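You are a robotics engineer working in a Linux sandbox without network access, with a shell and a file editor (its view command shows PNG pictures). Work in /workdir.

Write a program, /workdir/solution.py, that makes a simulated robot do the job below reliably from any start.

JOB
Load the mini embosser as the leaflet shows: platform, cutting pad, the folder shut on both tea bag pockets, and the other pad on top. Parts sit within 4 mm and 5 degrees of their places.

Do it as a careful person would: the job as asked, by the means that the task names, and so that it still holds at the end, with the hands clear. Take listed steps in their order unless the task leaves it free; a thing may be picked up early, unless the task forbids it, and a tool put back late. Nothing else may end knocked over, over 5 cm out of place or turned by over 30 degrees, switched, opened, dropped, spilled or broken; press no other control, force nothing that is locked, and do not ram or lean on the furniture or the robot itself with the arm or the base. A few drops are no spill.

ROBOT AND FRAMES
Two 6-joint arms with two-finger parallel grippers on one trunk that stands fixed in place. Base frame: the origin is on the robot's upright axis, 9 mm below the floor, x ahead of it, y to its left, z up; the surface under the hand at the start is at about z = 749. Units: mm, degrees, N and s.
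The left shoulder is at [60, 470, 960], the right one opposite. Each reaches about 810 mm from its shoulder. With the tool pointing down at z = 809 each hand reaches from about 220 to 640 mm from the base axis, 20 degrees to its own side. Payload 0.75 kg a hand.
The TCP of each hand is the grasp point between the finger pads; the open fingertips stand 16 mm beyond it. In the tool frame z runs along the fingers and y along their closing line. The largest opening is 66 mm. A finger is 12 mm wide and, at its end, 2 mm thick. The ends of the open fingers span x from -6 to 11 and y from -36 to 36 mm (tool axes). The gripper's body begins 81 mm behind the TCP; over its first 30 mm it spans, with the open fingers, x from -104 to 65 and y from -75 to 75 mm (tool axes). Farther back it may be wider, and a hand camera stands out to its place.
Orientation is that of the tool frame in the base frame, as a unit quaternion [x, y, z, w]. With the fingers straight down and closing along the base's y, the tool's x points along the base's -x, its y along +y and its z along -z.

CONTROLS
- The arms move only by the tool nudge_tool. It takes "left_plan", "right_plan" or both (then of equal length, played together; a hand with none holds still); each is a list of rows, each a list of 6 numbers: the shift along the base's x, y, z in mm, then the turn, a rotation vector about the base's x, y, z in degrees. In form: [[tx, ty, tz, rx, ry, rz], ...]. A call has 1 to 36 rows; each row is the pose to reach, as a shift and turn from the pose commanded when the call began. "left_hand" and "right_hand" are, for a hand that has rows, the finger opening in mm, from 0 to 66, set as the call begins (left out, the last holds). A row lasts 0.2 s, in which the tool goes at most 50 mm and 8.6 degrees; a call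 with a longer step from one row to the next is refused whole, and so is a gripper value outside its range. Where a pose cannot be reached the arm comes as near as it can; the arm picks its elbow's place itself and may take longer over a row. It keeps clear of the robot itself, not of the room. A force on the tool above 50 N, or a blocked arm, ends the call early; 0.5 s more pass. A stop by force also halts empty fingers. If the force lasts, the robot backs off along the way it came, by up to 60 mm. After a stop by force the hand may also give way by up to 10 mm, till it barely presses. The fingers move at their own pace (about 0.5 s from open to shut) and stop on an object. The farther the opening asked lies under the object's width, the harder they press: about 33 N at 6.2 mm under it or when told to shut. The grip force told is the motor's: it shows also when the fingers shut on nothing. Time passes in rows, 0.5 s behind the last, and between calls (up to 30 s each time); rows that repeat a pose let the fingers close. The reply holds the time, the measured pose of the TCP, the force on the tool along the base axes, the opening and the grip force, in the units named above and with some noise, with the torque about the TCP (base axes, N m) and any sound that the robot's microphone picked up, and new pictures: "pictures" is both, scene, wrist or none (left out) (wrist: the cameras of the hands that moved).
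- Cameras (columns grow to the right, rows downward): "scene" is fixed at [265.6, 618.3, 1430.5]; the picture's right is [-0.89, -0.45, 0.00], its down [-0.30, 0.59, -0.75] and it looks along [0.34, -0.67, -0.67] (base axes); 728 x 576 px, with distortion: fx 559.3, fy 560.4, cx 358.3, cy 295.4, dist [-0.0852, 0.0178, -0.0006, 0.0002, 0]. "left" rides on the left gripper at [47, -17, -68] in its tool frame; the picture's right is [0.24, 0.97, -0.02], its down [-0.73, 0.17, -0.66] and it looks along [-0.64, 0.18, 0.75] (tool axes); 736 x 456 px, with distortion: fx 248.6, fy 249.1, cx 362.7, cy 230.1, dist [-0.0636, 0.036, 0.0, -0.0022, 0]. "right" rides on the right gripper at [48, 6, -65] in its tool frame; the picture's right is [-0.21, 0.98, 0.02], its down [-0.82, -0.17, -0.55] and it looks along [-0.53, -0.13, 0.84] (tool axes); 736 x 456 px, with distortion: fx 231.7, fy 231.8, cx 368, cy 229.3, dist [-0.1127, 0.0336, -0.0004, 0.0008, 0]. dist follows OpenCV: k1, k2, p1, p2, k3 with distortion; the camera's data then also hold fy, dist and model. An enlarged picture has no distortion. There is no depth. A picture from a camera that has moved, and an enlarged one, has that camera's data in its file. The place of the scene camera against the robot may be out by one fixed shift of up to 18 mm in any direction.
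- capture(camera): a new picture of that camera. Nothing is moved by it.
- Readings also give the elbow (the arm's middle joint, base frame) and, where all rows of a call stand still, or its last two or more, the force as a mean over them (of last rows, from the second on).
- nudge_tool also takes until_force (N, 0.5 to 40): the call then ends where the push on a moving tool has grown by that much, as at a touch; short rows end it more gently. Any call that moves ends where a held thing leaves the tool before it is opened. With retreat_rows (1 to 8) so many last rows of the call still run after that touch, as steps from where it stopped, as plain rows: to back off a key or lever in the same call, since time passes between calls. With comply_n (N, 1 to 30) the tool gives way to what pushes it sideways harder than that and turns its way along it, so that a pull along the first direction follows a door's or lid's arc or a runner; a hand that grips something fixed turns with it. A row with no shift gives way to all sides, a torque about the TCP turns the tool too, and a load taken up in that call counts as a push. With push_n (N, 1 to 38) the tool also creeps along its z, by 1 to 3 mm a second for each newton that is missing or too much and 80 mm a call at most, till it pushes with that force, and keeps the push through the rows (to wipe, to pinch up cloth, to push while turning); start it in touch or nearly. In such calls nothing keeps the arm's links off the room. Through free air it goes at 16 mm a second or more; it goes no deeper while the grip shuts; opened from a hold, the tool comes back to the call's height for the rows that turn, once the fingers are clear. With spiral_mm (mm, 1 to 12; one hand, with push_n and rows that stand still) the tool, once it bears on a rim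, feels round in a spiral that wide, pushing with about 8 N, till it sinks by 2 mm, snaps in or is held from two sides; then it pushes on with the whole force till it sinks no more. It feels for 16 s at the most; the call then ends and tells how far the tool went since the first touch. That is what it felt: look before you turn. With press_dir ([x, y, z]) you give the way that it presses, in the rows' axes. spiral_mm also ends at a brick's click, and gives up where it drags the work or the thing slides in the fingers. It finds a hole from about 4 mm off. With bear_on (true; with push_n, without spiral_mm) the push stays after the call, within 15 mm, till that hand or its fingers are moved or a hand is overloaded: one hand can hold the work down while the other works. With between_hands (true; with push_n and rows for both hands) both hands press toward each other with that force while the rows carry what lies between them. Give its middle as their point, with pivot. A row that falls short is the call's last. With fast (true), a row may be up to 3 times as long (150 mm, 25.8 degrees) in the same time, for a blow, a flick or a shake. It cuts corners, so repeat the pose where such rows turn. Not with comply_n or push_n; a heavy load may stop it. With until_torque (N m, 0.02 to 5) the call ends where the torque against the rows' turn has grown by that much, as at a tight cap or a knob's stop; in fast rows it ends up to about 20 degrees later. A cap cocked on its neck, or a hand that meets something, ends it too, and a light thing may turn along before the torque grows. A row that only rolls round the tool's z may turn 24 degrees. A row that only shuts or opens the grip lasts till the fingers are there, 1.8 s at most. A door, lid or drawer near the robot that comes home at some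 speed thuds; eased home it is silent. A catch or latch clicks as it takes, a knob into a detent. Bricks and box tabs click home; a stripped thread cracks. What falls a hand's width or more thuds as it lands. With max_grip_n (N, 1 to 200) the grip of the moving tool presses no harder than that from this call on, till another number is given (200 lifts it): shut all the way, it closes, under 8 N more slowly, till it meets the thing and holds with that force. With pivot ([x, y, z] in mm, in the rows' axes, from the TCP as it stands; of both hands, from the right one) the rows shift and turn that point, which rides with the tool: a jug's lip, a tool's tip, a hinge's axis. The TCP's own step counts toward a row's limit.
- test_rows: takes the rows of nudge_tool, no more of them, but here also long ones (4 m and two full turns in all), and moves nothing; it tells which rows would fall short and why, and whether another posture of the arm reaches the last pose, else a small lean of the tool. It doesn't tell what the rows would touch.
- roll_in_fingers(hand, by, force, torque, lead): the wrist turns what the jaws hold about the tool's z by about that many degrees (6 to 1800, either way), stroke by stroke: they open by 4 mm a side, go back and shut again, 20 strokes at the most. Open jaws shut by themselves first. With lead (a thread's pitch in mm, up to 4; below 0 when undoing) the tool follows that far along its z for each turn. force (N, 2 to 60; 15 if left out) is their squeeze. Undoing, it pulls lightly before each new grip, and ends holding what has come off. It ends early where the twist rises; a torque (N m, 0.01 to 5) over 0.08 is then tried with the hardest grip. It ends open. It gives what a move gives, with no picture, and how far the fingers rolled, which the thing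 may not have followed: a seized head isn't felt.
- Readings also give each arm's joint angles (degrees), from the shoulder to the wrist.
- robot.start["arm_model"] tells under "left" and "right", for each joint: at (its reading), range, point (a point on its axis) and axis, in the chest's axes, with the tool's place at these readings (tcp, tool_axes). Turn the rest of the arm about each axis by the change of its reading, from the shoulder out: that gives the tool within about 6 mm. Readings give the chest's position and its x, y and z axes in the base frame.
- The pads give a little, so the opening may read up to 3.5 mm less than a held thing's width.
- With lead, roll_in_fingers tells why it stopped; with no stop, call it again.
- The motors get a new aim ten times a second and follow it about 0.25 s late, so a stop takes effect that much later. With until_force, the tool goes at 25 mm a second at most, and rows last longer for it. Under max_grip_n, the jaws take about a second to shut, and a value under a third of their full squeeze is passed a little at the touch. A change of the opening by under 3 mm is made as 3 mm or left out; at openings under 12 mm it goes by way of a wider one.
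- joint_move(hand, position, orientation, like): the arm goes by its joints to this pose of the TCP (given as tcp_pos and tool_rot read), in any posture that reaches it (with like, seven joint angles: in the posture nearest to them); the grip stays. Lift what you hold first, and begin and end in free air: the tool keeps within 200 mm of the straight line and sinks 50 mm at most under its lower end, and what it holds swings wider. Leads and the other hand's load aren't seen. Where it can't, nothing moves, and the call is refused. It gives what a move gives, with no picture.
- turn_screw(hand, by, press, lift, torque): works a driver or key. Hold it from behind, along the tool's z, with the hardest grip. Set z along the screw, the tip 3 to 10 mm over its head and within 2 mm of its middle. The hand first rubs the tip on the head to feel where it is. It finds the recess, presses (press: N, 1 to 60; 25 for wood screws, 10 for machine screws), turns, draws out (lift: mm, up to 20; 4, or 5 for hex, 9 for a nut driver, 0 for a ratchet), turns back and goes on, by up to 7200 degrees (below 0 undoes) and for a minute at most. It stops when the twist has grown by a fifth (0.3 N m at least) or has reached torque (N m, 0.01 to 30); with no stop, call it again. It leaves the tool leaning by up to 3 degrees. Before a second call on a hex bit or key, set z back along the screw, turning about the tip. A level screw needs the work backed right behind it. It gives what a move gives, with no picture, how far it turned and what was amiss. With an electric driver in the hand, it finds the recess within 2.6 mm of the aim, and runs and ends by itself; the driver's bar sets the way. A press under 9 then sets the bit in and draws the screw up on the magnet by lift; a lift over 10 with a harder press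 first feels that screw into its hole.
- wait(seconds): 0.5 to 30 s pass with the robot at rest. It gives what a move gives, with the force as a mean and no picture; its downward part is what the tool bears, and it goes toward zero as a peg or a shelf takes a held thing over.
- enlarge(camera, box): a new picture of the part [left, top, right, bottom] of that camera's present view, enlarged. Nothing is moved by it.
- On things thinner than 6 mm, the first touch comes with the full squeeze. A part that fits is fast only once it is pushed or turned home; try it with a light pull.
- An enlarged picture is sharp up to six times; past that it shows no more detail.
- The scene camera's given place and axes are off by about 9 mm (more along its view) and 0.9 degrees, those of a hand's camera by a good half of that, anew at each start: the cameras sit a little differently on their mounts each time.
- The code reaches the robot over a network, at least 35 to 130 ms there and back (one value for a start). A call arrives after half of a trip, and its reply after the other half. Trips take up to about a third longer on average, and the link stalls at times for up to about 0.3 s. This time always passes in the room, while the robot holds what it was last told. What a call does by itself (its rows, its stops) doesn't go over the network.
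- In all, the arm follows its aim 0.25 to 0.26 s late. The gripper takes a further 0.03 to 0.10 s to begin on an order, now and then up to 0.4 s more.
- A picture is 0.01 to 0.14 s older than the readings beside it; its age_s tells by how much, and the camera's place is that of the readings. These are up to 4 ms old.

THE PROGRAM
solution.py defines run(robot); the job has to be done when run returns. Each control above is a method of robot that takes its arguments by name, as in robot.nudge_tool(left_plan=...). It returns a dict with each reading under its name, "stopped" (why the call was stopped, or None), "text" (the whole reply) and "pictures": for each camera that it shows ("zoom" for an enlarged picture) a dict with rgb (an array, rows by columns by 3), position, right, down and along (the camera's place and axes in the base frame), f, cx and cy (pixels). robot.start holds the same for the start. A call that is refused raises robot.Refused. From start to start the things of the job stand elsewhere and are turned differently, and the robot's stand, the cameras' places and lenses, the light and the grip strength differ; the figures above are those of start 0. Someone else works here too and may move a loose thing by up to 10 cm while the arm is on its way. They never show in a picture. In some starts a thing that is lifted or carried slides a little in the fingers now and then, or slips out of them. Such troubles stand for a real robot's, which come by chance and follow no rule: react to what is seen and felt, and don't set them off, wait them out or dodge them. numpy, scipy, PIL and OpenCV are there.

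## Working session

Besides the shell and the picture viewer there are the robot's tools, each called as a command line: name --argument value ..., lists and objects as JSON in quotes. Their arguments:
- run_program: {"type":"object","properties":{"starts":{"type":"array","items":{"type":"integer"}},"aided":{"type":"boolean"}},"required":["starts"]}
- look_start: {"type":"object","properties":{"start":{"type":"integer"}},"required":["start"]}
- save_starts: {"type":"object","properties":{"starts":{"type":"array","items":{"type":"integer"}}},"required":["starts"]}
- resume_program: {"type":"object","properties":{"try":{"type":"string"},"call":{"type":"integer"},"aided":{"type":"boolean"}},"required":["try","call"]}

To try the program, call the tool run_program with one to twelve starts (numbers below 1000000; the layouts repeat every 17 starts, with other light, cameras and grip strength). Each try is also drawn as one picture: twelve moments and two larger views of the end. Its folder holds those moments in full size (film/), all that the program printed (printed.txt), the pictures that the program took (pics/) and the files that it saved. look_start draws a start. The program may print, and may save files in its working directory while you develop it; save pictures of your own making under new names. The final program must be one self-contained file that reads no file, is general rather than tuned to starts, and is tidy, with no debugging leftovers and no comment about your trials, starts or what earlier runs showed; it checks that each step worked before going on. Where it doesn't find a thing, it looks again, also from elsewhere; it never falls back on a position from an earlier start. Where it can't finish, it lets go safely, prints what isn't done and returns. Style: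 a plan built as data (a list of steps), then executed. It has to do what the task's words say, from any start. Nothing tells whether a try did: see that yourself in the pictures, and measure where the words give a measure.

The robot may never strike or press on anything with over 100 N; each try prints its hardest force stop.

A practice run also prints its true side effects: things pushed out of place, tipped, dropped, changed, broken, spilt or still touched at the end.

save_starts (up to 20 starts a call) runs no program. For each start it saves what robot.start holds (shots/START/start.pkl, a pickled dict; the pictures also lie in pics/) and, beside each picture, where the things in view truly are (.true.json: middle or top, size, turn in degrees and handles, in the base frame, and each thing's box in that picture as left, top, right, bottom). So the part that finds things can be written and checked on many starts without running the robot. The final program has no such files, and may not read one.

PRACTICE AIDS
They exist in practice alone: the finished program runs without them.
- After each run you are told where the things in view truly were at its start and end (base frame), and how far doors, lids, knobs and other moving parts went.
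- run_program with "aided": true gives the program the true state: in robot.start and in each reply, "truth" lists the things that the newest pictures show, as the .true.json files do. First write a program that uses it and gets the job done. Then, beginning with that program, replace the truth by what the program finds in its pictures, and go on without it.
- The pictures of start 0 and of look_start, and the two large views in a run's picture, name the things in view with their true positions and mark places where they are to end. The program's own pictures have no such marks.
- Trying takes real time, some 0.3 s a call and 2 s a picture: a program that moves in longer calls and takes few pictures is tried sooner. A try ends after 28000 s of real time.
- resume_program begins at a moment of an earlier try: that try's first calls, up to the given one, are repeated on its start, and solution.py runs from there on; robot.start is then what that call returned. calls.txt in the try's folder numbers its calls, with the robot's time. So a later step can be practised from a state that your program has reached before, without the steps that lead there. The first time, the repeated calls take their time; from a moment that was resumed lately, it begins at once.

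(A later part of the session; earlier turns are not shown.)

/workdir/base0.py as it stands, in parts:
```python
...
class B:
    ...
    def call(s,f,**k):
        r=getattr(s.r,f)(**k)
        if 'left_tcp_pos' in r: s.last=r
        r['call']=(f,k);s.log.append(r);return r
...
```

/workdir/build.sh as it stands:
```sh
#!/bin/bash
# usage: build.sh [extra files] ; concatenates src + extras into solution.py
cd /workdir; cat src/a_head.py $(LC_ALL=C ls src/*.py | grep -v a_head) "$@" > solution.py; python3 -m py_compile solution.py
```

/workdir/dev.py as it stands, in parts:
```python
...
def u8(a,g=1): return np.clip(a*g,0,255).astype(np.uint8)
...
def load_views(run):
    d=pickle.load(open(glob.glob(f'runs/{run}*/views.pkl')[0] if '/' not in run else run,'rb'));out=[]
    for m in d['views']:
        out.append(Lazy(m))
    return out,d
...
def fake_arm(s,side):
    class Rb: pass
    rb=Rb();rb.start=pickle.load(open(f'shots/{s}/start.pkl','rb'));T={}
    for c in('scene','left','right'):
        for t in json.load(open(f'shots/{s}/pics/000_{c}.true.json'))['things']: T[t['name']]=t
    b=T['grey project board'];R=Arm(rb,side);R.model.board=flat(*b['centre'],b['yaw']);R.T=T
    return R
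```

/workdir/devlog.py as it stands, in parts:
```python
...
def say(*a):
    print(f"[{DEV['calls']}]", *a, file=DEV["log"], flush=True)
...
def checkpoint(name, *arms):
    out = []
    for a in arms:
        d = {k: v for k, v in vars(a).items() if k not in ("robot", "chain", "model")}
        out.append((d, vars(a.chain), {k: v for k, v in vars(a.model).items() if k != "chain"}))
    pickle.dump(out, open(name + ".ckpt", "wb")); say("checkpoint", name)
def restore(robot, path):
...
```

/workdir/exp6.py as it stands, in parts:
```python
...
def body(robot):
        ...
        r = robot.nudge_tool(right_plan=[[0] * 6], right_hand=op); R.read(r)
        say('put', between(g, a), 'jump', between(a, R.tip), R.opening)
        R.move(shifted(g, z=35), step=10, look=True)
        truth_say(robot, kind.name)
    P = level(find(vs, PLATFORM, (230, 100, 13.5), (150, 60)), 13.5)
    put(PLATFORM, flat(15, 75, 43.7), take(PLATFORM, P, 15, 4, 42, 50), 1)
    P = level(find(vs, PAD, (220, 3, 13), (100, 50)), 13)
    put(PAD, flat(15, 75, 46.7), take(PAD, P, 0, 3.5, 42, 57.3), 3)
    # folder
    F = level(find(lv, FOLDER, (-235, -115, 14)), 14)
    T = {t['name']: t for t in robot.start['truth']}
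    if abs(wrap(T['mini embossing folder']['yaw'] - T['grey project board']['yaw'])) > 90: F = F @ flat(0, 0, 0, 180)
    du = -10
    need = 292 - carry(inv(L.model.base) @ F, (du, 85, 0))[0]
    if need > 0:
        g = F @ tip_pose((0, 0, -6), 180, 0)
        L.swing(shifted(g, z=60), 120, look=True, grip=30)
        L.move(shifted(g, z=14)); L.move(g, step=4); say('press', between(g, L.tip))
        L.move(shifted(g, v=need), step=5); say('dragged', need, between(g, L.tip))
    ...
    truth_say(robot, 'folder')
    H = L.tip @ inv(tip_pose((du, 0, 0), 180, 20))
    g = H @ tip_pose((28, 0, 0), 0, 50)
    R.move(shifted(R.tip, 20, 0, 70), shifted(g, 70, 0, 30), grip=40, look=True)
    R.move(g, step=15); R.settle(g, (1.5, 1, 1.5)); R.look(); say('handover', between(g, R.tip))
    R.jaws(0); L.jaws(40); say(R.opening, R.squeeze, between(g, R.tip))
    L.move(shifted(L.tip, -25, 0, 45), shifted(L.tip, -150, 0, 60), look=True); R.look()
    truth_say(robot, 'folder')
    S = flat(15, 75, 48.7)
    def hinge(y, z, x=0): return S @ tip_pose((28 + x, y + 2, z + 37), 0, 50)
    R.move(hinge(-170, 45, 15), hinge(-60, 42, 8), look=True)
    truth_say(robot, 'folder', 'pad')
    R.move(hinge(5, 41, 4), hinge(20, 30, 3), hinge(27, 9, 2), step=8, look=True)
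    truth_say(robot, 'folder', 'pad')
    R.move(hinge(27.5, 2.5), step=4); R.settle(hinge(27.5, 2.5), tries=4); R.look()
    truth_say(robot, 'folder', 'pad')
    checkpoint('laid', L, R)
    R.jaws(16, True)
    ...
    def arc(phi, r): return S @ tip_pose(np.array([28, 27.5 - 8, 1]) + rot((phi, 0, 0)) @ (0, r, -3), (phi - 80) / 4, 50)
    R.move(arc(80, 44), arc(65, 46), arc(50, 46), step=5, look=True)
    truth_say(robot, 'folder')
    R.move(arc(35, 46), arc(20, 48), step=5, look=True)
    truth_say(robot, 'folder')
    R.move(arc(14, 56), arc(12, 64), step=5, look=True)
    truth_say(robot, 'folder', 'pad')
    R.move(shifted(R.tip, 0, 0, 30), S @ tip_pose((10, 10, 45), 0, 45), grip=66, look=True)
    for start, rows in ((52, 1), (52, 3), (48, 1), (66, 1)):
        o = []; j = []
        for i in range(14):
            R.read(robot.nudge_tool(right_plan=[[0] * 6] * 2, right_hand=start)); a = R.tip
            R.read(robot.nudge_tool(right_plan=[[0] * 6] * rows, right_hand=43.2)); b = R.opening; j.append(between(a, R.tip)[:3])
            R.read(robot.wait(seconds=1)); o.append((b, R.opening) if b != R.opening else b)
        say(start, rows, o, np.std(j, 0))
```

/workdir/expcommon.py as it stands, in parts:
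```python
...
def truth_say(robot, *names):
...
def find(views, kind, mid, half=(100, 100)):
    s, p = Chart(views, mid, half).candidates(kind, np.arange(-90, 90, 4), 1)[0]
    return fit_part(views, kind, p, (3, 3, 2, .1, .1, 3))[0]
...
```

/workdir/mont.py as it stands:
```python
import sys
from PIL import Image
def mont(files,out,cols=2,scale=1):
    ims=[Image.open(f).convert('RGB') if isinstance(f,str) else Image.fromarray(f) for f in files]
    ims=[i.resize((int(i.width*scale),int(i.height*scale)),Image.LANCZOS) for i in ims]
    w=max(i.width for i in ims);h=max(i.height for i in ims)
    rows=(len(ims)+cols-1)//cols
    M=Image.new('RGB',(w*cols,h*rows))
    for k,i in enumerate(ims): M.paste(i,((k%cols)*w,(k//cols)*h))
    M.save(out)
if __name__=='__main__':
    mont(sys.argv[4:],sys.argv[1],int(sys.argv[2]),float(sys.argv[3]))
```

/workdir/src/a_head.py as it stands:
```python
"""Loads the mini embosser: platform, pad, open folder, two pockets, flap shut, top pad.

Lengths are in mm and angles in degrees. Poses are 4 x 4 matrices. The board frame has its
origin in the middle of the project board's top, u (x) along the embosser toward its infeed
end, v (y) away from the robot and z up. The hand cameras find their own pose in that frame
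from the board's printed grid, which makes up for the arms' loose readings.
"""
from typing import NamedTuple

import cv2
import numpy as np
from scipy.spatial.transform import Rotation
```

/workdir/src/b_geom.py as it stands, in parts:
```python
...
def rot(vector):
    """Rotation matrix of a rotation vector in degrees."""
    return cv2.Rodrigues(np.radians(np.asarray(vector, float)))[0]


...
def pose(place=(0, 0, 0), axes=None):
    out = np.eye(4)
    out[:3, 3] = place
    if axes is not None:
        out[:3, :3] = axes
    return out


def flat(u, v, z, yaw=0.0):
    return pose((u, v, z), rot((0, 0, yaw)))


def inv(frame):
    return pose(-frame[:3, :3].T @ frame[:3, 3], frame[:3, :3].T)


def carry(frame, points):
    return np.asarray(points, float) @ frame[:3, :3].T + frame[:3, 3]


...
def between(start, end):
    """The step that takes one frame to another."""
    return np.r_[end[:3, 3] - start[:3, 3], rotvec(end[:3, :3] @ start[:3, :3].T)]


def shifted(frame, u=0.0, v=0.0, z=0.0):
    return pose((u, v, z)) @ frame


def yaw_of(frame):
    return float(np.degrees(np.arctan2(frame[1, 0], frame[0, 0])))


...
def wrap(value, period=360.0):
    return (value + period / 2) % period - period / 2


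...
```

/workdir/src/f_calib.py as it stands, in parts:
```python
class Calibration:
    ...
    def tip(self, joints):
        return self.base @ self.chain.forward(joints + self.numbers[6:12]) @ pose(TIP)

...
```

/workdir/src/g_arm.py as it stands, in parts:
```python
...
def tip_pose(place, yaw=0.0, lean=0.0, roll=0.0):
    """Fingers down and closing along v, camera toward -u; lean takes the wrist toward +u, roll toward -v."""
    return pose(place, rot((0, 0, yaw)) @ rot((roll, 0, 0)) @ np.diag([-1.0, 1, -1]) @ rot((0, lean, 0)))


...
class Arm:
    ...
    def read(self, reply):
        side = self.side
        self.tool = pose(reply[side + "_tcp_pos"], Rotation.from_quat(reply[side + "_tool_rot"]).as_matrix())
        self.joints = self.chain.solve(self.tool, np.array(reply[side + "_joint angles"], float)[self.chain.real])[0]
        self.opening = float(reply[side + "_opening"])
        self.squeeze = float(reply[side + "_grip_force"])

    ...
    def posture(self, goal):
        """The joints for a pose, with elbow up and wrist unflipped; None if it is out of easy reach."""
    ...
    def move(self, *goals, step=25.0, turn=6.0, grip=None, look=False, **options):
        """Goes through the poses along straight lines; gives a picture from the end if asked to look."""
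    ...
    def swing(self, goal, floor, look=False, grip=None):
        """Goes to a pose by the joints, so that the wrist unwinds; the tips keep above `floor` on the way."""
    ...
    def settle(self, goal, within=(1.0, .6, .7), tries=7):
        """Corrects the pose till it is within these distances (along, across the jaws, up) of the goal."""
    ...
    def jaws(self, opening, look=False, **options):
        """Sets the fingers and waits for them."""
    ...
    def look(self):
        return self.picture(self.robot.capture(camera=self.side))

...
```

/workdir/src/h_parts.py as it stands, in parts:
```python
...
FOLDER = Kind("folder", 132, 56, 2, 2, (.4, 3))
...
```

```bash
cd /workdir && ls runs | tail -12 && ls runs/016*/ && cat runs/016*/dev.txt | tail -70 && python3 - <<'E'
from dev import *
for s in range(17):
    R=fake_arm(s,'right');T=R.T;b=T['grey project board'];B=inv(flat(*b['centre'],b['yaw']))
    f=T['mini embossing folder'];p=[t for n,t in T.items() if 'platform' in n]
    print(s,np.round(b['centre']),round(b['yaw']),'folder',carry(B,f['centre']).round(),round(wrap(f['yaw']-b['yaw'])),'platform',[(carry(B,t['centre']).round(),round(wrap(t['yaw']-b['yaw']))) for t in p])
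E
```

```text
006_start8
007_start2
008_start2
009_start0
009_start13
010_start0
011_start3
012_start3
013_start3
014_start3
015_start3
016_start3
calls.txt
dev.txt
film
film.png
laid.ckpt
pics
printed.txt
solution.py
views.pkl
[1] left first True [43.75  7.59 -3.91 -1.05 -0.29  5.97]
[2] left True [-1.39  0.04  0.65  0.24  0.38  0.08] (np.float64(0.9825425207897573), np.float64(0.25937229007404483)) [ 39.56  12.84 113.3   37.11  38.28 108.69]
[3] left True [ 0.03 -0.79  0.28  0.15 -0.27 -0.71] (np.float64(0.9160811289268096), np.float64(0.2821239158444644)) [36.72 26.81 92.2  16.6  61.83 85.23]
[4] left True [-0.16  0.6  -2.82 -0.23 -0.07 -0.08] (np.float64(0.817737083743147), np.float64(0.2405394973949325)) [46.25 29.17 84.65  7.4  72.46 49.45]
[5] left True [ 0.87 -0.97  1.21 -0.31  0.14 -0.12] (np.float64(0.6860288897917493), np.float64(0.21277869381333733)) [ 51.12  24.99  93.75  -0.6   60.72 -22.78]
[7] left True [-1.98  1.27  1.36  0.25  0.42  0.35] (np.float64(0.6308958099071965), np.float64(0.20293586127159136)) [ 36.13  21.14 111.61  47.72  42.59 110.65]
[8] left True [-1.36  0.54 -1.28  0.09  0.27  0.41] (np.float64(0.5916914850511634), np.float64(0.1896688421908441)) [ 39.41  18.92 121.26  62.1   28.92  81.5 ]
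[8] [ 18.44 -42.96  -6.23  -0.05   0.22   3.03   0.08  -0.04   0.2    0.58   0.25  -2.62  -1.06  -0.49  -2.57   0.24  -0.37   0.35] 1
[10] right first True [ 37.28  26.8  -10.64   1.32   2.31   5.46]
[11] right True [ 1.9  -8.72  3.23  0.52  0.66  0.21] (np.float64(0.739114198659385), np.float64(0.20825682176891908)) [  5.83  16.39 110.42  38.32  57.63  67.81]
[12] right True [-0.61 -1.24 -3.9  -0.42 -0.   -0.36] (np.float64(0.7273767987260864), np.float64(0.1900896074695916)) [ 2.14 40.4  69.63 34.26 73.08 73.76]
[13] right True [2.8  3.7  3.13 0.01 0.23 0.51] (np.float64(0.7297905970025178), np.float64(0.2164671273784259)) [21.   41.25 65.62  5.58 83.02 13.35]
[15] right True [-1.05 -0.66 10.16  0.23  0.16 -0.26] (np.float64(0.681609904466983), np.float64(0.166064720019026)) [19.5  35.41 85.06 57.11 51.24 78.81]
[16] right True [ 1.01  0.31  0.28  0.24 -0.74  0.02] (np.float64(0.6154388876080179), np.float64(0.17241637355410555)) [ 43.96  23.81 108.96  67.81  26.76  67.79]
[17] right True [-0.7   0.83  2.09 -0.2   0.53 -0.09] (np.float64(0.519244717248557), np.float64(0.15546037154058887)) [ 31.4   20.88 115.48  55.96  38.49  71.94]
[17] [ 28.39 -48.23  -3.86   0.04  -0.18   2.63   0.1   -0.2    0.15  -2.53  -0.4    5.1    0.71   2.38 -16.47  -0.2   -0.43  -0.05] 1
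[22] platform [217.97  92.82  13.5 ] open 57.3 32.9 tip [ 0.1   1.13 -0.09  0.2  -0.12 -0.2 ] jump [-0.16  0.76 -0.11  0.03 -0.07 -0.18]
[30]    T mini platform [14. 74. 37.] -180.0 0 
[31] put [-0.47 -0.55  0.41 -0.16 -0.18 -0.23] jump [-0.45 -0.53  0.31  0.19  0.13  0.29] 65.9
[33]    T mini platform [14. 74. 37.] -180.0 0 
[38] cutting pad [220.81   3.13  13.  ] open 57.8 2.7 tip [ 1.12 -0.63 -0.76  0.06 -0.18 -0.07] jump [-0.23 -0.37 -0.49 -0.08 -0.02 -0.23]
[45]    T mini cutting pad [12. 74. 46.] 0.0 0 
[46] put [-0.55 -0.15  3.    0.29  0.19 -0.15] jump [-0.49 -0.39 -0.81 -0.04 -0.11  0.1 ] 65.9
[48]    T mini cutting pad [12. 74. 45.] 0.0 0 
[48]    T mini cutting pad [221. -99.  12.] 1.0 0 
[52] press [-0.58 -0.34  5.04  0.03  0.18 -0.13]
[53] dragged 41.595891247658784 [ 6.45 39.31  5.02  0.08 -0.93  0.16]
[54] [-227.99  -72.17   14.01] 179.97846692814258
[55]    T mini embossing folder [-228.  -87.   13.] -180.0 0 
[55]    T mini folder flap [-228. -143.   13.]   180.0
[72]    T mini embossing folder [-227.  -84.   13.] -179.0 0 
[72]    T mini folder flap [-226. -141.   13.]   180.0
[74] 0.0 26.6
[75]    T mini embossing folder [-227.  -84.   13.] -179.0 0 
[75]    T mini folder flap [-226. -141.   13.]   180.0
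[77]    T mini embossing folder [-227.  -84.   13.] -179.0 0 
[77]    T mini folder flap [-226. -141.   13.]   180.0
[81]    T mini embossing folder [-227.  -84.   13.] -179.0 0 
[81]    T mini folder flap [-226. -141.   13.]   180.0
[88] handover [-0.06  0.73  0.25  0.28  0.3   0.1 ]
[90] 0.0 26.0 [ 0.52  0.25 -1.52 -0.03 -0.17 -0.04]
[93]    T mini embossing folder [-227.  -84.   13.] -179.0 0 
[93]    T mini folder flap [-226. -141.   13.]   180.0
[95]    T mini cutting pad [12. 75. 45.] 0.0 0 
[95]    T mini embossing folder [-227.  -84.   13.] -179.0 0 
[95]    T mini folder flap [-226. -141.   13.]   180.0
[97]    T mini cutting pad [12. 75. 45.] 0.0 0 
[97]    T mini embossing folder [-227.  -84.   13.] -179.0 0 
[97]    T mini folder flap [-226. -141.   13.]   180.0
[101]    T mini cutting pad [12. 75. 45.] 0.0 0 
[101]    T mini embossing folder [-227.  -84.   13.] -179.0 0 
[101]    T mini folder flap [-226. -141.   13.]   180.0
[101] checkpoint laid
[103]    T mini embossing folder [-227.  -84.   13.] -179.0 0 
[103]    T mini folder flap [-226. -141.   13.]   180.0
[105]    T mini embossing folder [-227.  -84.   13.] -179.0 0 
[105]    T mini folder flap [-226. -141.   13.]   180.0
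[107]    T mini embossing folder [-227.  -84.   13.] -179.0 0 
[107]    T mini folder flap [-226. -141.   13.]   180.0
[109]    T mini cutting pad [12. 75. 45.] 0.0 0 
[109]    T mini embossing folder [-227.  -84.   13.] -179.0 0 
[109]    T mini folder flap [-226. -141.   13.]   180.0
[152] 52 1 [42.8, 42.8, 42.8, 42.8, 42.8, 42.8, 42.8, 42.8, 42.8, 42.8, 42.8, 42.8, 42.8, 42.8] [0.11 0.28 0.03]
[194] 52 3 [42.8, 42.8, 42.8, 42.8, 42.8, 42.8, 42.8, 42.8, 42.8, 42.8, 42.8, 42.8, 42.8, 42.8] [0.   0.   0.03]
[236] 48 1 [42.8, 42.8, 42.8, 42.8, 42.8, 42.8, 42.8, 42.8, 42.8, 42.8, 42.8, 42.8, 42.8, 42.8] [0. 0. 0.]
[278] 66 1 [42.8, 42.8, 42.8, 42.8, 42.8, 42.8, 42.8, 42.8, 42.8, 42.8, 42.8, 42.8, 42.8, 42.8] [0.   0.   0.03]
[278] cpu 8.48441979
0 [496. -43. 761.] -88 folder [-235. -114.   13.] -179 platform [(array([289.,  97.,   7.]), -176)]
1 [ 396. -141.  745.] -93 folder [-237. -117.   13.] 4 platform [(array([251., 105.,   7.]), 0)]
2 [471. -57. 751.] -83 folder [-239. -111.   13.] 177 platform [(array([190., 119.,   7.]), 169)]
3 [ 463. -101.  748.] -87 folder [-232. -112.   13.] 179 platform [(array([217.,  94.,   7.]), -174)]
4 [463. -97. 754.] -89 folder [-236. -113.   13.] -168 platform [(array([288., 126.,   7.]), 9)]
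5 [368. -97. 743.] -92 folder [-235. -117.   13.] 0 platform [(array([226.,  83.,   7.]), -3)]
6 [ 437. -174.  751.] -96 folder [-237. -111.   13.] -180 platform [(array([228.,  89.,   7.]), 177)]
7 [485. -88. 751.] -92 folder [-231. -114.   14.] -177 platform [(array([227.,  89.,   7.]), 172)]
8 [495. -82. 756.] -88 folder [-235. -119.   13.] -14 platform [(array([295., 151.,   6.]), 20)]
9 [ 425. -118.  754.] -96 folder [-232. -117.   13.] -3 platform [(array([325., 128.,   6.]), 37)]
10 [505. -13. 751.] -85 folder [-234. -111.   14.] 171 platform [(array([226.,  95.,   7.]), 169)]
11 [ 460. -131.  745.] -93 folder [-233. -113.   14.] -171 platform [(array([221.,  86.,   7.]), -178)]
12 [484. -67. 756.] -85 folder [-236. -115.   13.] 0 platform [(array([167.,  97.,   7.]), 166)]
13 [495. -49. 755.] -93 folder [-238. -118.   14.] -9 platform [(array([213.,  92.,   7.]), 176)]
14 [472. -97. 744.] -96 folder [-229. -119.   13.] -165 platform [(array([243., 111.,   7.]), 176)]
15 [469. -36. 750.] -89 folder [-233. -118.   13.] -165 platform [(array([278., 148.,   7.]), -79)]
16 [411. -76. 754.] -90 folder [-236. -113.   13.] -3 platform [(array([ 48., -26.,   7.]), -176)]
```

View /workdir/start0/pics/000_scene.png

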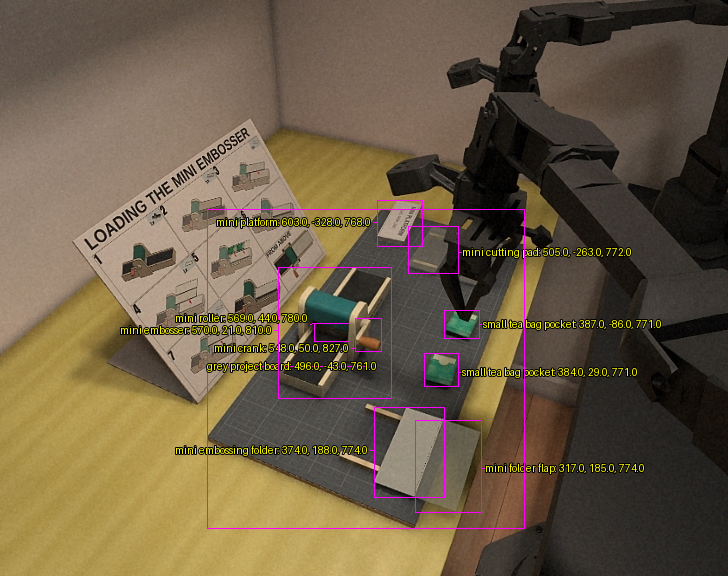

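```bash
cd /workdir && python3 - <<'E'
s=open('exp6.py').read()
s=s[:s.index("    for start, rows in ((52, 1)")]
s=s.replace("    # folder\n","    # folder\n    checkpoint('pad', L, R)\n").replace("    S = flat(15, 75, 48.7)\n","    checkpoint('handed', L, R)\n    S = flat(15, 75, 48.7)\n")
open('exp7.py','w').write(s)
E
./build.sh devlog.py expcommon.py exp7.py
```

```text
(no output)
```

run_program --starts '[1]' --aided true

```text
start 1: the program ran to its end; ended at 183 s after 100 calls; force stops 0; side effects: none; picture: runs/017_start1/film.png
truly, at the start (base frame, mm): mini platform middle [488.0, -397.0, 752.0], turned -93.0 degrees; mini cutting pad middle [387.0, -361.0, 757.0], turned -94.0 degrees; mini embossing folder middle [292.0, 102.0, 758.0], turned -89.0 degrees; small tea bag pocket middle [291.0, -60.0, 756.0], turned -88.0 degrees; small tea bag pocket middle [284.0, -175.0, 756.0], turned -96.0 degrees; mini cutting pad middle [284.0, -355.0, 757.0], turned -92.0 degrees; mini crank middle [455.0, -53.0, 811.0], turned to -0.0 degrees (shut 0.0, open 360.0); mini folder flap middle [349.0, 103.0, 758.0], turned to 180.0 degrees (shut 0.0, open 180.0); mini embosser middle [475.0, -83.0, 794.0], turned -93.0 degrees; mini roller middle [476.0, -61.0, 764.0], turned to -0.0 degrees (shut 0.0, open 360.0); grey project board middle [396.0, -141.0, 745.0], turned -93.0 degrees; leaflet middle [700.0, -87.0, 866.0], turned -103.0 degrees
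truly, at the end (base frame, mm): mini platform middle [469.0, -160.0, 782.0], turned -93.0 degrees; mini cutting pad middle [470.0, -160.0, 790.0], turned -94.0 degrees; mini embossing folder middle [288.0, 101.0, 758.0], turned -88.0 degrees; small tea bag pocket middle [293.0, -45.0, 756.0], turned -98.0 degrees; small tea bag pocket middle [284.0, -175.0, 756.0], turned -96.0 degrees; mini cutting pad middle [284.0, -355.0, 757.0], turned -92.0 degrees; mini embosser middle [474.0, -83.0, 794.0], turned -93.0 degrees; mini crank middle [455.0, -53.0, 811.0], turned to -0.1 degrees (shut 0.0, open 360.0); grey project board middle [396.0, -141.0, 745.0], turned -93.0 degrees; mini roller middle [476.0, -61.0, 764.0], turned to -0.1 degrees (shut 0.0, open 360.0); mini folder flap middle [344.0, 103.0, 758.0], turned to 180.0 degrees (shut 0.0, open 180.0); leaflet middle [700.0, -87.0, 866.0], turned -103.0 degrees
truly, parts that move: mini crank turns from 0 (shut) to 360 (open) degrees: -0 at the start, -0.1 to -0 on the way, -0.1 at the end; mini folder flap turns from 0 (shut) to 180 (open) degrees: 180 at the start, 180 to 180 on the way, 180 at the end; mini roller turns from 0 (shut) to 360 (open) degrees: -0 at the start, -0.1 to -0 on the way, -0.1 at the end
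```

```bash
cd /workdir && tail -n +18 runs/017_start1/dev.txt | head -50; ls runs/017_start1/pics | tr '\n' ' '
```

```text
[32]    T mini platform [14. 75. 38.] 0.0 0 
[33] put [-0.02  0.23  1.51 -0.07 -0.05 -0.02] jump [ 0.49 -0.94 -0.64 -0.09 -0.21  0.21] 65.9
[35]    T mini platform [15. 75. 37.] 0.0 0 
[44] cutting pad [220.21   3.31  13.  ] open 57.8 2.0 tip [ 0.45  0.02 -0.97 -0.   -0.13  0.17] jump [ 0.68  0.8  -0.54  0.09 -0.18  0.23]
[52]    T mini cutting pad [15. 75. 47.] -1.0 0 
[52]    T mini cutting pad [ 220. -101.   12.] 1.0 0 
[53] put [-0.45  0.26  3.42 -0.07 -0.32 -0.26] jump [ 0.22 -0.35 -0.3   0.15  0.   -0.06] 65.9
[55]    T mini cutting pad [15. 75. 45.] -1.0 0 
[55]    T mini cutting pad [ 220. -101.   12.] 1.0 0 
[55] checkpoint pad
[62]    T mini embossing folder [-236. -121.   13.] 5.0 0 
[62]    T mini folder flap [-241.  -65.   13.]   180.0
[64] 0.0 25.7
[65]    T mini embossing folder [-236. -121.   13.] 5.0 0 
[65]    T mini folder flap [-241.  -65.   13.]   180.0
[67]    T mini embossing folder [-236. -121.   13.] 5.0 0 
[67]    T mini folder flap [-241.  -65.   13.]   180.0
[71]    T mini embossing folder [-236. -121.   13.] 5.0 0 
[71]    T mini folder flap [-241.  -65.   13.]   180.0
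[75] handover [ 0.07  1.1   0.58  0.01  0.16 -0.02]
[77] 0.0 26.5 [ 0.26  1.34  0.38 -0.05  0.16 -0.16]
[80]    T mini embossing folder [-236. -121.   13.] 5.0 0 
[80]    T mini folder flap [-241.  -65.   13.]   180.0
[80] checkpoint handed
[82]    T mini cutting pad [15. 75. 45.] -1.0 0 
[82]    T mini embossing folder [-236. -121.   13.] 5.0 0 
[82]    T mini cutting pad [ 220. -101.   12.] 1.0 0 
[82]    T mini folder flap [-241.  -65.   13.]   180.0
[84]    T mini cutting pad [15. 75. 45.] -1.0 0 
[84]    T mini embossing folder [-236. -121.   13.] 5.0 0 
[84]    T mini cutting pad [ 220. -101.   12.] 1.0 0 
[84]    T mini folder flap [-241.  -65.   13.]   180.0
[91]    T mini cutting pad [15. 75. 45.] -1.0 0 
[91]    T mini embossing folder [-236. -121.   13.] 5.0 0 
[91]    T mini cutting pad [ 220. -101.   12.] 1.0 0 
[91]    T mini folder flap [-241.  -65.   13.]   180.0
[91] checkpoint laid
[93]    T mini embossing folder [-236. -121.   13.] 5.0 0 
[93]    T mini folder flap [-241.  -65.   13.]   180.0
[95]    T mini embossing folder [-236. -121.   13.] 5.0 0 
[95]    T mini folder flap [-241.  -65.   13.]   180.0
[97]    T mini embossing folder [-236. -121.   13.] 5.0 0 
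[97]    T mini folder flap [-241.  -65.   13.]   180.0
[99]    T mini cutting pad [15. 75. 45.] -1.0 0 
[99]    T mini embossing folder [-236. -121.   13.] 5.0 0 
[99]    T mini cutting pad [ 220. -101.   12.] 1.0 0 
[99]    T mini folder flap [-241.  -65.   13.]   180.0
[100] cpu 7.750705774999999
000_left.json 000_left.png 000_right.json 000_right.png 000_scene.json 000_scene.png 001_left.json 001_left.png 002_left.json 002_left.png 004_left.json 004_left.png 005_left.json 005_left.png 007_left.json 007_left.png 010_left.json 010_left.png 012_left.json 012_left.png 015_right.json 015_right.png 017_right.json 017_right.png 018_right.json 018_right.png 020_right.json 020_right.png 024_right.json 024_right.png 025_right.json 025_right.png 026_right.json 026_right.png 029_right.json 029_right.png 034_right.json 034_right.png 036_right.json 036_right.png 039_right.json 039_right.png 044_right.json 044_right.png 045_scene.json 045_scene.png 047_right.json 047_right.png 048_scene.json 048_scene.png 050_right.json 050_right.png 060_right.json 060_right.png 061_right.json 061_right.png 064_right.json 064_right.png 067_right.json 067_right.png 068_scene.json 068_scene.png 070_right.json 070_right.png 071_scene.json 071_scene.png 072_left.json 072_left.png 074_left.json 074_left.png 078_left.json 078_left.png 079_scene.json 079_scene.png 081_left.json 081_left.png 082_scene.json 082_scene.png 083_left.json 083_left.png 084_scene.json 084_scene.png 086_left.json 086_left.png 088_scene.json 088_scene.png 089_right.json 089_right.png 092_right.json 092_right.png 096_left.json 096_left.png 097_right.json 097_right.png 098_scene.json 098_scene.png 099_right.json 099_right.png 100_scene.json 100_scene.png 101_right.json 101_right.png 102_scene.json 102_scene.png 108_right.json 108_right.png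 109_scene.json 109_scene.png 110_right.json 110_right.png 111_scene.json 111_scene.png 112_right.json 112_right.png 113_scene.json 113_scene.png 114_right.json 114_right.png 115_scene.json 115_scene.png 116_right.json 116_right.png 117_scene.json 117_scene.png 118_right.json 118_right.png 
```

```bash
cd /workdir && cat > t.py <<'E'
from dev import *
V,d=load_views('017_start1')
for c,n,r in d['replies']:
    if 55<c<64 and 'left_tcp_pos' in r: print(c,r['left_tcp_pos'],r['left_force'],r['stopped'],r['text'][:200].replace('\n','|'))
vs=[v() for v in V if 55<v.call<65]
for v in vs: print(v.call,v.tip[:3,3])
mont([u8(255*(v.rgb/255)**.7) for v in vs[:3]]+['runs/017_start1/pics/079_scene.png'],'my/a.png',2)
E
python3 t.py
```

```text
56 [359.6, 123.3, 847.4] [-9.4, 7.6, 1.9] None t: 122.5|left_tcp_pos: [359.6, 123.3, 847.4]|left_tool_rot: [0.698, -0.671, -0.018, 0.25]|left_force: [-9.4, 7.6, 1.9]|left_torque: [0.17, 0.24, -0.23]|left_opening: 65.9|left_grip_force: 0.1|left_joi
57 [359.3, 123.6, 799.6] [2.9, -1.3, 4.5] None t: 124.2|left_tcp_pos: [359.3, 123.6, 799.6]|left_tool_rot: [0.698, -0.669, -0.022, 0.254]|left_force: [2.9, -1.3, 4.5]|left_torque: [0.17, 0.17, -0.18]|left_opening: 65.9|left_grip_force: 0.1|left_jo
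59 [357.4, 122.2, 778.8] [2.1, 0.2, 3.9] None t: 125.8|left_tcp_pos: [357.4, 122.2, 778.8]|left_tool_rot: [0.698, -0.668, -0.022, 0.257]|left_force: [2.1, 0.2, 3.9]|left_torque: [0.12, 0.23, -0.2]|left_opening: 65.9|left_grip_force: 0.1|left_join
60 [348.5, 123.0, 775.8] [12.0, -7.6, -5.1] None t: 127.4|left_tcp_pos: [348.5, 123.0, 775.8]|left_tool_rot: [0.699, -0.667, -0.023, 0.257]|left_force: [12.0, -7.6, -5.1]|left_torque: [0.15, 0.17, -0.13]|left_opening: 65.9|left_grip_force: 0.0|left_
61 [323.0, 122.4, 811.2] [8.8, -8.4, -4.5] None t: 130.4|left_tcp_pos: [323.0, 122.4, 811.2]|left_tool_rot: [-0.691, 0.703, -0.101, -0.134]|left_force: [8.8, -8.4, -4.5]|left_torque: [0.12, 0.32, -0.06]|left_opening: 65.9|left_grip_force: 0.1|left_
63 [322.8, 122.4, 811.3] [8.6, -8.2, -5.0] None t: 132.2|left_tcp_pos: [322.8, 122.4, 811.3]|left_tool_rot: [-0.692, 0.703, -0.101, -0.133]|left_force: [8.6, -8.2, -5.0]|left_mean force: [9.19, -8.14, -5.35]|left_torque: [-0.02, 0.14, -0.01]|left_o
56 [-250.57  -55.79   85.84]
58 [-252.04  -55.79   37.56]
61 [-248.91  -87.22   51.65]
64 [-248.95  -87.55   51.77]
```

View /workdir/my/a.png

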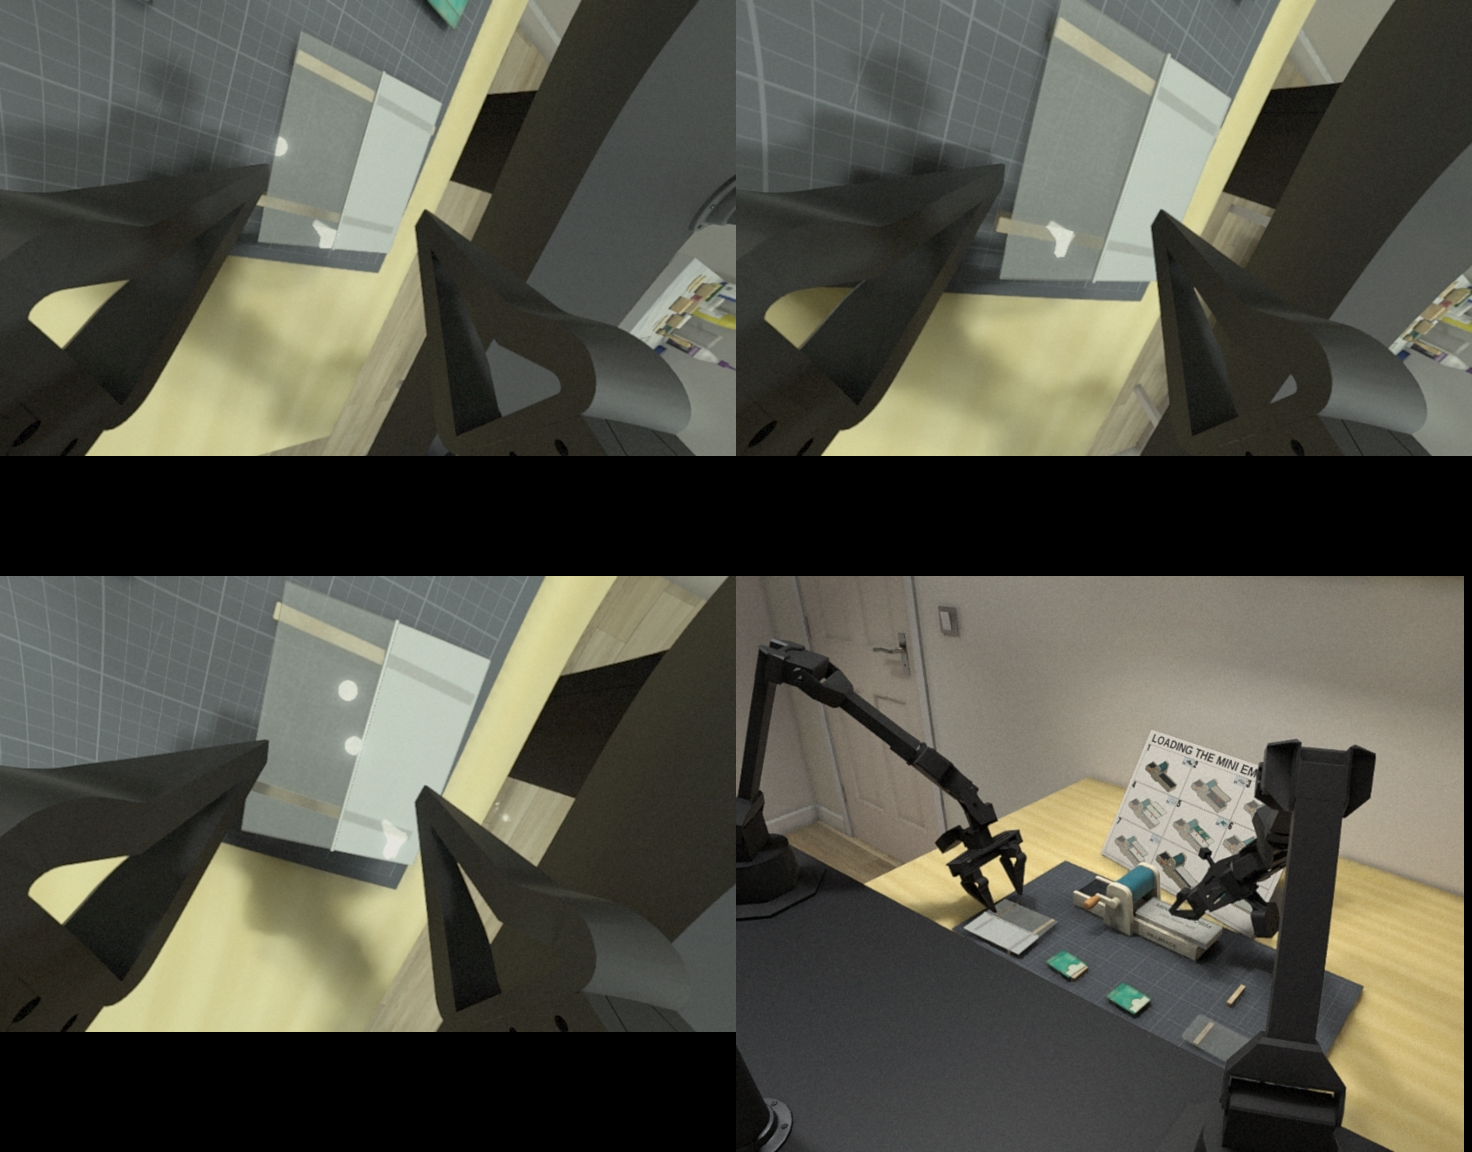

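```bash
cd /workdir && cat > t.py <<'E'
from dev import *
def spun(place,yaw,lean,spin): return tip_pose(place,yaw,lean)@flat(0,0,0,spin)
for s in range(17):
    L=fake_arm(s,'left');T=L.T;b=T['grey project board'];B=inv(flat(*b['centre'],b['yaw']))
    if s==0: print(L.chain.limits)
    f=T['mini embossing folder'];F=flat(*carry(B,f['centre'])[:2],14,wrap(f['yaw']-b['yaw'],180))
    side=1 if abs(wrap(f['yaw']-b['yaw']))<90 else -1
    out=[]
    for spin in(-90,90):
        out.append(L.posture(F@spun((-60,73*side,15),180,55,spin)))
    for spin in(0,180):
        out.append(L.posture(F@spun((-55,30*side,40),180,55,spin)))
    print(s,side,*[None if o is None else o.round() for o in out])
print()
for s in range(17):
    R=fake_arm(s,'right');S=flat(15,75,48.7)
    out=[R.posture(S@spun((58,70,0),-20,58,sp)) for sp in(-90,0,90)]+[R.posture(S@spun((58,30,40),-10,58,0))]
    print(s,*[None if o is None else o.round() for o in out])
E
python3 t.py
```

```text
[[-175.  175.]
 [-104.   70.]
 [   2.  178.]
 [-175.  175.]
 [-105.  126.]
 [-175.  175.]]
0 -1 [ 12.  24. 145.  98.  53. 102.] [ 12.  25. 144.  97.  53. -77.] [ 11.  22. 137.  88.  53.  26.] [  11.   21.  137.   88.   53. -152.]
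1 1 [ 24.  34. 125.  98.  49. 116.] [ 23.  34. 124.  97.  49. -63.] [ 28.  26. 133. 103.  48.  24.] [  28.   26.  133.  103.   47. -154.]
2 -1 [ 22.  26. 152. 115.  54.  92.] [ 21.  26. 151. 114.  54. -87.] [ 18.  21. 145. 102.  51.  17.] [  18.   20.  145.  101.   51. -162.]
3 -1 [ 30.  27. 146. 118.  52.  97.] [ 29.  28. 145. 116.  52. -82.] [ 25.  24. 139. 104.  49.  21.] [  26.   23.  138.  104.   48. -158.]
4 -1 [ 37.  25. 151. 138.  52.  93.] [ 36.  25. 151. 137.  52. -87.] [ 29.  20. 146. 123.  46.  15.] [  29.   19.  145.  122.   46. -164.]
5 1 [ 19.  32. 132.  95.  52. 110.] [ 18.  32. 131.  94.  52. -69.] [ 22.  24. 141.  99.  51.  18.] [  23.   23.  141.   99.   51. -161.]
6 -1 [ 33.  30. 134. 104.  49. 110.] [ 32.  30. 133. 103.  49. -69.] [ 30.  28. 125.  93.  49.  33.] [  30.   28.  125.   93.   48. -146.]
7 -1 [ 20.  28. 140. 103.  52. 104.] [ 20.  28. 139. 102.  51. -75.] [ 18.  26. 132.  92.  51.  28.] [  18.   25.  132.   91.   51. -151.]
8 1 [ 14.  43.  98.  67.  63. 136.] [ 14.  43.  96.  67.  63. -43.] [ 14.  35. 109.  69.  61.  43.] [  15.   34.  109.   69.   61. -137.]
9 1 [ 18.  39. 108.  75.  57. 130.] [ 18.  39. 107.  75.  57. -49.] [ 19.  31. 118.  78.  55.  38.] [  20.   30.  118.   78.   55. -141.]
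10 -1 [  4.  28. 140.  82.  56. 104.] [  4.  28. 139.  81.  56. -75.] [  5.  26. 131.  76.  58.  27.] [   5.   25.  131.   76.   58. -152.]
11 -1 [ 34.  29. 143. 125.  50.  98.] [ 33.  29. 142. 124.  50. -81.] [ 29.  26. 136. 111.  46.  21.] [  29.   25.  136.  111.   46. -157.]
12 1 [ 12.  33. 121.  87.  52. 122.] [ 11.  34. 120.  86.  52. -57.] [ 14.  26. 130.  91.  51.  30.] [  15.   25.  130.   90.   50. -148.]
13 1 [  7.  45.  94.  62.  67. 136.] [  7.  45.  92.  62.  68. -43.] [  7.  36. 105.  64.  66.  42.] [   8.   36.  106.   64.   66. -137.]
14 -1 [ 27.  29. 145. 122.  51.  97.] [ 26.  29. 144. 120.  51. -82.] [ 22.  25. 137. 108.  48.  20.] [  22.   24.  137.  108.   47. -158.]
15 -1 [ 25.  27. 158. 133.  58.  86.] [ 23.  26. 157. 131.  57. -93.] [ 17.  20. 152. 117.  51.   9.] [  18.   19.  151.  117.   50. -169.]
16 1 [ 14.  32. 124.  84.  54. 119.] [ 13.  33. 123.  83.  54. -60.] [ 16.  25. 133.  87.  53.  27.] [  16.   24.  133.   86.   53. -152.]

0 [19. 61. 55. 70. 46. -7.] [19. 60. 57. 70. 46. 82.] None [19. 53. 62. 68. 55. 79.]
1 [ 11.  40. 104.  96.  45. -46.] [ 11.  40. 104.  97.  45.  43.] [ 11.  40. 105.  97.  45. 133.] [ 10.  33. 108.  85.  52.  48.]
2 [ 19.  61.  58.  70.  50. -12.] [19. 60. 59. 71. 50. 77.] [ 19.  60.  60.  71.  49. 167.] [18. 53. 64. 68. 59. 75.]
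3 [ 14.  53.  73.  78.  48. -23.] [14. 53. 74. 78. 48. 66.] [ 15.  53.  75.  78.  47. 156.] [14. 47. 79. 72. 57. 66.]
4 [ 15.  51.  76.  79.  46. -24.] [15. 51. 77. 80. 46. 65.] [ 15.  51.  78.  80.  45. 155.] [14. 45. 82. 73. 55. 66.]
5 [ 18.  39. 107. 103.  42. -50.] [ 18.  39. 107. 104.  42.  39.] [ 18.  39. 108. 104.  42. 129.] [ 17.  32. 111.  91.  48.  45.]
6 [  6.  42.  98.  90.  46. -41.] [ 6. 42. 99. 91. 46. 48.] [  6.  41.  99.  91.  46. 138.] [  5.  35. 102.  80.  54.  52.]
7 [ 15.  53.  73.  79.  44. -21.] [15. 53. 74. 80. 43. 68.] [ 15.  53.  74.  80.  43. 158.] [14. 46. 78. 74. 52. 68.]
8 [ 15.  58.  61.  72.  48. -13.] [15. 58. 62. 73. 48. 76.] [ 16.  57.  63.  73.  48. 166.] [15. 51. 67. 69. 57. 74.]
9 [ 13.  41.  99.  96.  41. -41.] [ 13.  41. 100.  97.  41.  48.] [ 14.  41. 100.  97.  41. 138.] [ 13.  34. 103.  85.  48.  53.]
10 None None None [21. 63. 45. 63. 59. 87.]
11 [ 11.  48.  86.  85.  45. -32.] [11. 48. 86. 86. 45. 57.] [ 11.  48.  87.  86.  45. 147.] [10. 41. 90. 77. 53. 59.]
12 [ 17.  60.  58.  70.  50. -11.] [17. 60. 59. 71. 49. 78.] [ 18.  59.  60.  71.  49. 168.] [17. 53. 64. 67. 59. 75.]
13 [ 19.  56.  66.  77.  41. -14.] [19. 56. 68. 78. 40. 75.] [ 19.  55.  68.  78.  40. 165.] [18. 49. 73. 73. 49. 74.]
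14 [ 14.  49.  84.  89.  40. -30.] [14. 49. 85. 90. 40. 59.] [ 15.  49.  85.  90.  40. 149.] [14. 42. 89. 81. 48. 61.]
15 [ 21.  56.  67.  77.  42. -16.] [21. 56. 68. 78. 42. 73.] [ 21.  55.  69.  79.  41. 163.] [20. 49. 73. 73. 51. 72.]
16 [ 19.  44.  92.  91.  41. -35.] [19. 44. 92. 92. 41. 54.] [ 19.  44.  93.  92.  41. 144.] [18. 37. 96. 82. 49. 58.]
```

```bash
cd /workdir && cat > exp8.py <<'E'
def level(P, z, period=180): return flat(P[0, 3], P[1, 3], z, wrap(yaw_of(P), period))
def spun(place, yaw, lean, spin): return tip_pose(place, yaw, lean) @ flat(0, 0, 0, spin)
def at_flap(F, end, phi, opening, lean, spin, inside=12, radius=44, gap=0, yaw=0):
    """tip pose with a finger's face on the flap's short edge."""
    axes = spun((0, 0, 0), (0 if end > 0 else 180) + yaw, lean, end * spin)[:3, :3]
    outer = phi <= 90
    touch = np.array([66 * end, 28.5, 1 - gap]) + rot((phi, 0, 0)) @ (0, radius, -3 if outer else -1)
    return F @ pose(touch - axes @ (0, end * opening / 2 * (1 if outer else -1), -inside), axes)
def folder_part(robot, L, R, F):
    end = -1 if abs(yaw_of(F)) < 90 else 1
    A = lambda phi, op=28, **k: at_flap(F, end, phi, op, 50, 90 - phi, **k)
    under = A(0, gap=1.5, inside=11)
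    out = shifted(under, *(F[:3, 0] * end * 16))
    L.swing(shifted(out, z=45), 90, look=True, grip=28)
    L.move(shifted(out, z=10)); L.settle(shifted(out, z=10), (3, 2, 2))
    L.move(out, step=5); L.settle(out, (3, 2, 1)); L.look()
    L.move(under, step=4, look=True); say('under', between(under, L.tip))
    L.move(*[A(p, inside=14) for p in (5, 15, 30, 45)], step=6, look=True)
    truth_say(robot, 'folder')
    L.move(A(60, 12, inside=14), A(75, 12, inside=16), A(84, 12, inside=20), step=6, grip=12, look=True)
    truth_say(robot, 'folder')
    du = -10
    pinch = F @ tip_pose((du, 30.5, 38), 180 if end < 0 else 0, 20 if end < 0 else -5)
    L.move(pinch, step=8, look=True); L.settle(pinch, (2, 1.5, 2))
    truth_say(robot, 'folder')
    L.jaws(0, True); say(L.opening, L.squeeze)
    G = inv(F @ pose((0, 30.5, 38))) @ pinch
    truth_say(robot, 'folder')
    L.move(F @ pose((0, 20, 70)) @ G, F @ pose((0, 0, 115)) @ G, step=10, look=True)
    truth_say(robot, 'folder')
    H = flat(-110, -100, 130)
    L.swing(flat(-235, -110, 130) @ G, 130)
    L.move(H @ G, look=True); L.settle(H @ G, (2, 2, 2))
    truth_say(robot, 'folder')
    H = L.tip @ inv(G)
    DU = 40
    g = H @ tip_pose((DU, 0, -3), 0, 50)
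    R.move(shifted(R.tip, 20, 0, 70), shifted(g, 70, 0, 30), grip=40, look=True)
    R.move(g, step=15); R.settle(g, (1.5, 1, 1.5)); R.look(); say('handover', between(g, R.tip))
    R.jaws(0); L.jaws(40); say(R.opening, R.squeeze, between(g, R.tip))
    L.move(shifted(L.tip, -25, 0, 45), shifted(L.tip, -150, 0, 60), look=True); R.look()
    truth_say(robot, 'folder')
    checkpoint('handed', L, R)
    lay_part(robot, L, R)
def lay_part(robot, L, R):
    S = flat(15, 75, 48.7); DU = 40
    def hinge(y, z, x=0): return S @ tip_pose((DU + x, y + 2, z + 34), 0, 50)
    R.move(hinge(-170, 45, 15), hinge(-60, 42, 8), look=True)
    truth_say(robot, 'folder', 'pad')
    R.move(hinge(5, 41, 4), hinge(20, 30, 3), hinge(27, 9, 2), step=8, look=True)
    truth_say(robot, 'folder', 'pad')
    R.move(hinge(27.5, 2.5), step=4); R.settle(hinge(27.5, 2.5), tries=4); R.look()
    truth_say(robot, 'folder', 'pad')
    checkpoint('laid', L, R)
    R.jaws(12, True)
    truth_say(robot, 'folder')
    F = S @ pose((0, -1, 0))
    A = lambda phi, op=28, **k: at_flap(F, 1, phi, op, 55, (90 - phi) * .7, yaw=-abs(90 - phi) / 6, **k)
    R.move(A(84, 12, inside=20), A(70, 12, inside=16), step=6, look=True)
    truth_say(robot, 'folder')
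    R.move(A(55, inside=14), A(35, inside=14), A(15), step=6, look=True, grip=28)
    truth_say(robot, 'folder')
    R.move(A(0), A(0, gap=5), step=4, look=True)
    truth_say(robot, 'folder')
    R.move(shifted(A(0, gap=5), 25), step=6, look=True)
    truth_say(robot, 'folder', 'pad')
    R.move(shifted(R.tip, 10, 0, 40), S @ tip_pose((10, 10, 45), 0, 45), look=True)
    truth_say(robot, 'folder', 'pad')
    checkpoint('open', L, R)
def body(robot):
    L, R = restore(robot, '/workdir/runs/017_start1/pad.ckpt')
    robot.start['truth'] = pickle.load(open('/workdir/runs/017_start1/views.pkl', 'rb'))['start']['truth']
    v = L.swing(tip_pose((-235, -100, 90), 180, 30), 120, look=True)
    F = level(find([v], FOLDER, (-235, -115, 14)), 14); say(F[:3, 3], yaw_of(F))
    folder_part(robot, L, R, F)
E
./build.sh devlog.py expcommon.py exp8.py; sed -n 52,58p runs/017_start1/calls.txt | cut -c1-200
```

```text
52 116.3 s capture
53 117.3 s nudge_tool
54 119.3 s nudge_tool
55 119.5 s capture
56 122.5 s nudge_tool
57 124.2 s nudge_tool
58 124.3 s capture
```

resume_program --try "017_start1" --call 55 --aided true

```text
start 1: the program ran to its end; ended at 192 s after 48 calls; force stops 0; side effects: none; picture: runs/018_start1/film.png
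truly, at the start (base frame, mm): mini platform middle [488.0, -397.0, 752.0], turned -93.0 degrees; mini cutting pad middle [387.0, -361.0, 757.0], turned -94.0 degrees; mini embossing folder middle [292.0, 102.0, 758.0], turned -89.0 degrees; small tea bag pocket middle [291.0, -60.0, 756.0], turned -88.0 degrees; small tea bag pocket middle [284.0, -175.0, 756.0], turned -96.0 degrees; mini cutting pad middle [284.0, -355.0, 757.0], turned -92.0 degrees; mini crank middle [455.0, -53.0, 811.0], turned to -0.0 degrees (shut 0.0, open 360.0); mini folder flap middle [349.0, 103.0, 758.0], turned to 180.0 degrees (shut 0.0, open 180.0); mini embosser middle [475.0, -83.0, 794.0], turned -93.0 degrees; mini roller middle [476.0, -61.0, 764.0], turned to -0.0 degrees (shut 0.0, open 360.0); grey project board middle [396.0, -141.0, 745.0], turned -93.0 degrees; leaflet middle [700.0, -87.0, 866.0], turned -103.0 degrees
truly, at the end (base frame, mm): mini platform middle [469.0, -160.0, 782.0], turned -93.0 degrees; mini cutting pad middle [470.0, -160.0, 790.0], turned -94.0 degrees; mini embossing folder middle [288.0, 87.0, 758.0], turned -88.0 degrees; small tea bag pocket middle [293.0, -45.0, 756.0], turned -98.0 degrees; small tea bag pocket middle [284.0, -175.0, 756.0], turned -96.0 degrees; mini cutting pad middle [284.0, -355.0, 757.0], turned -92.0 degrees; mini embosser middle [474.0, -83.0, 794.0], turned -93.0 degrees; mini crank middle [455.0, -53.0, 811.0], turned to -0.1 degrees (shut 0.0, open 360.0); grey project board middle [396.0, -141.0, 745.0], turned -93.0 degrees; mini roller middle [476.0, -61.0, 764.0], turned to -0.1 degrees (shut 0.0, open 360.0); mini folder flap middle [345.0, 88.0, 758.0], turned to 180.0 degrees (shut 0.0, open 180.0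); leaflet middle [700.0, -87.0, 866.0], turned -103.0 degrees
truly, parts that move: mini crank turns from 0 (shut) to 360 (open) degrees: -0 at the start, -0.1 to -0 on the way, -0.1 at the end; mini folder flap turns from 0 (shut) to 180 (open) degrees: 180 at the start, 180 to 180 on the way, 180 at the end; mini roller turns from 0 (shut) to 360 (open) degrees: -0 at the start, -0.1 to -0 on the way, -0.1 at the end
```

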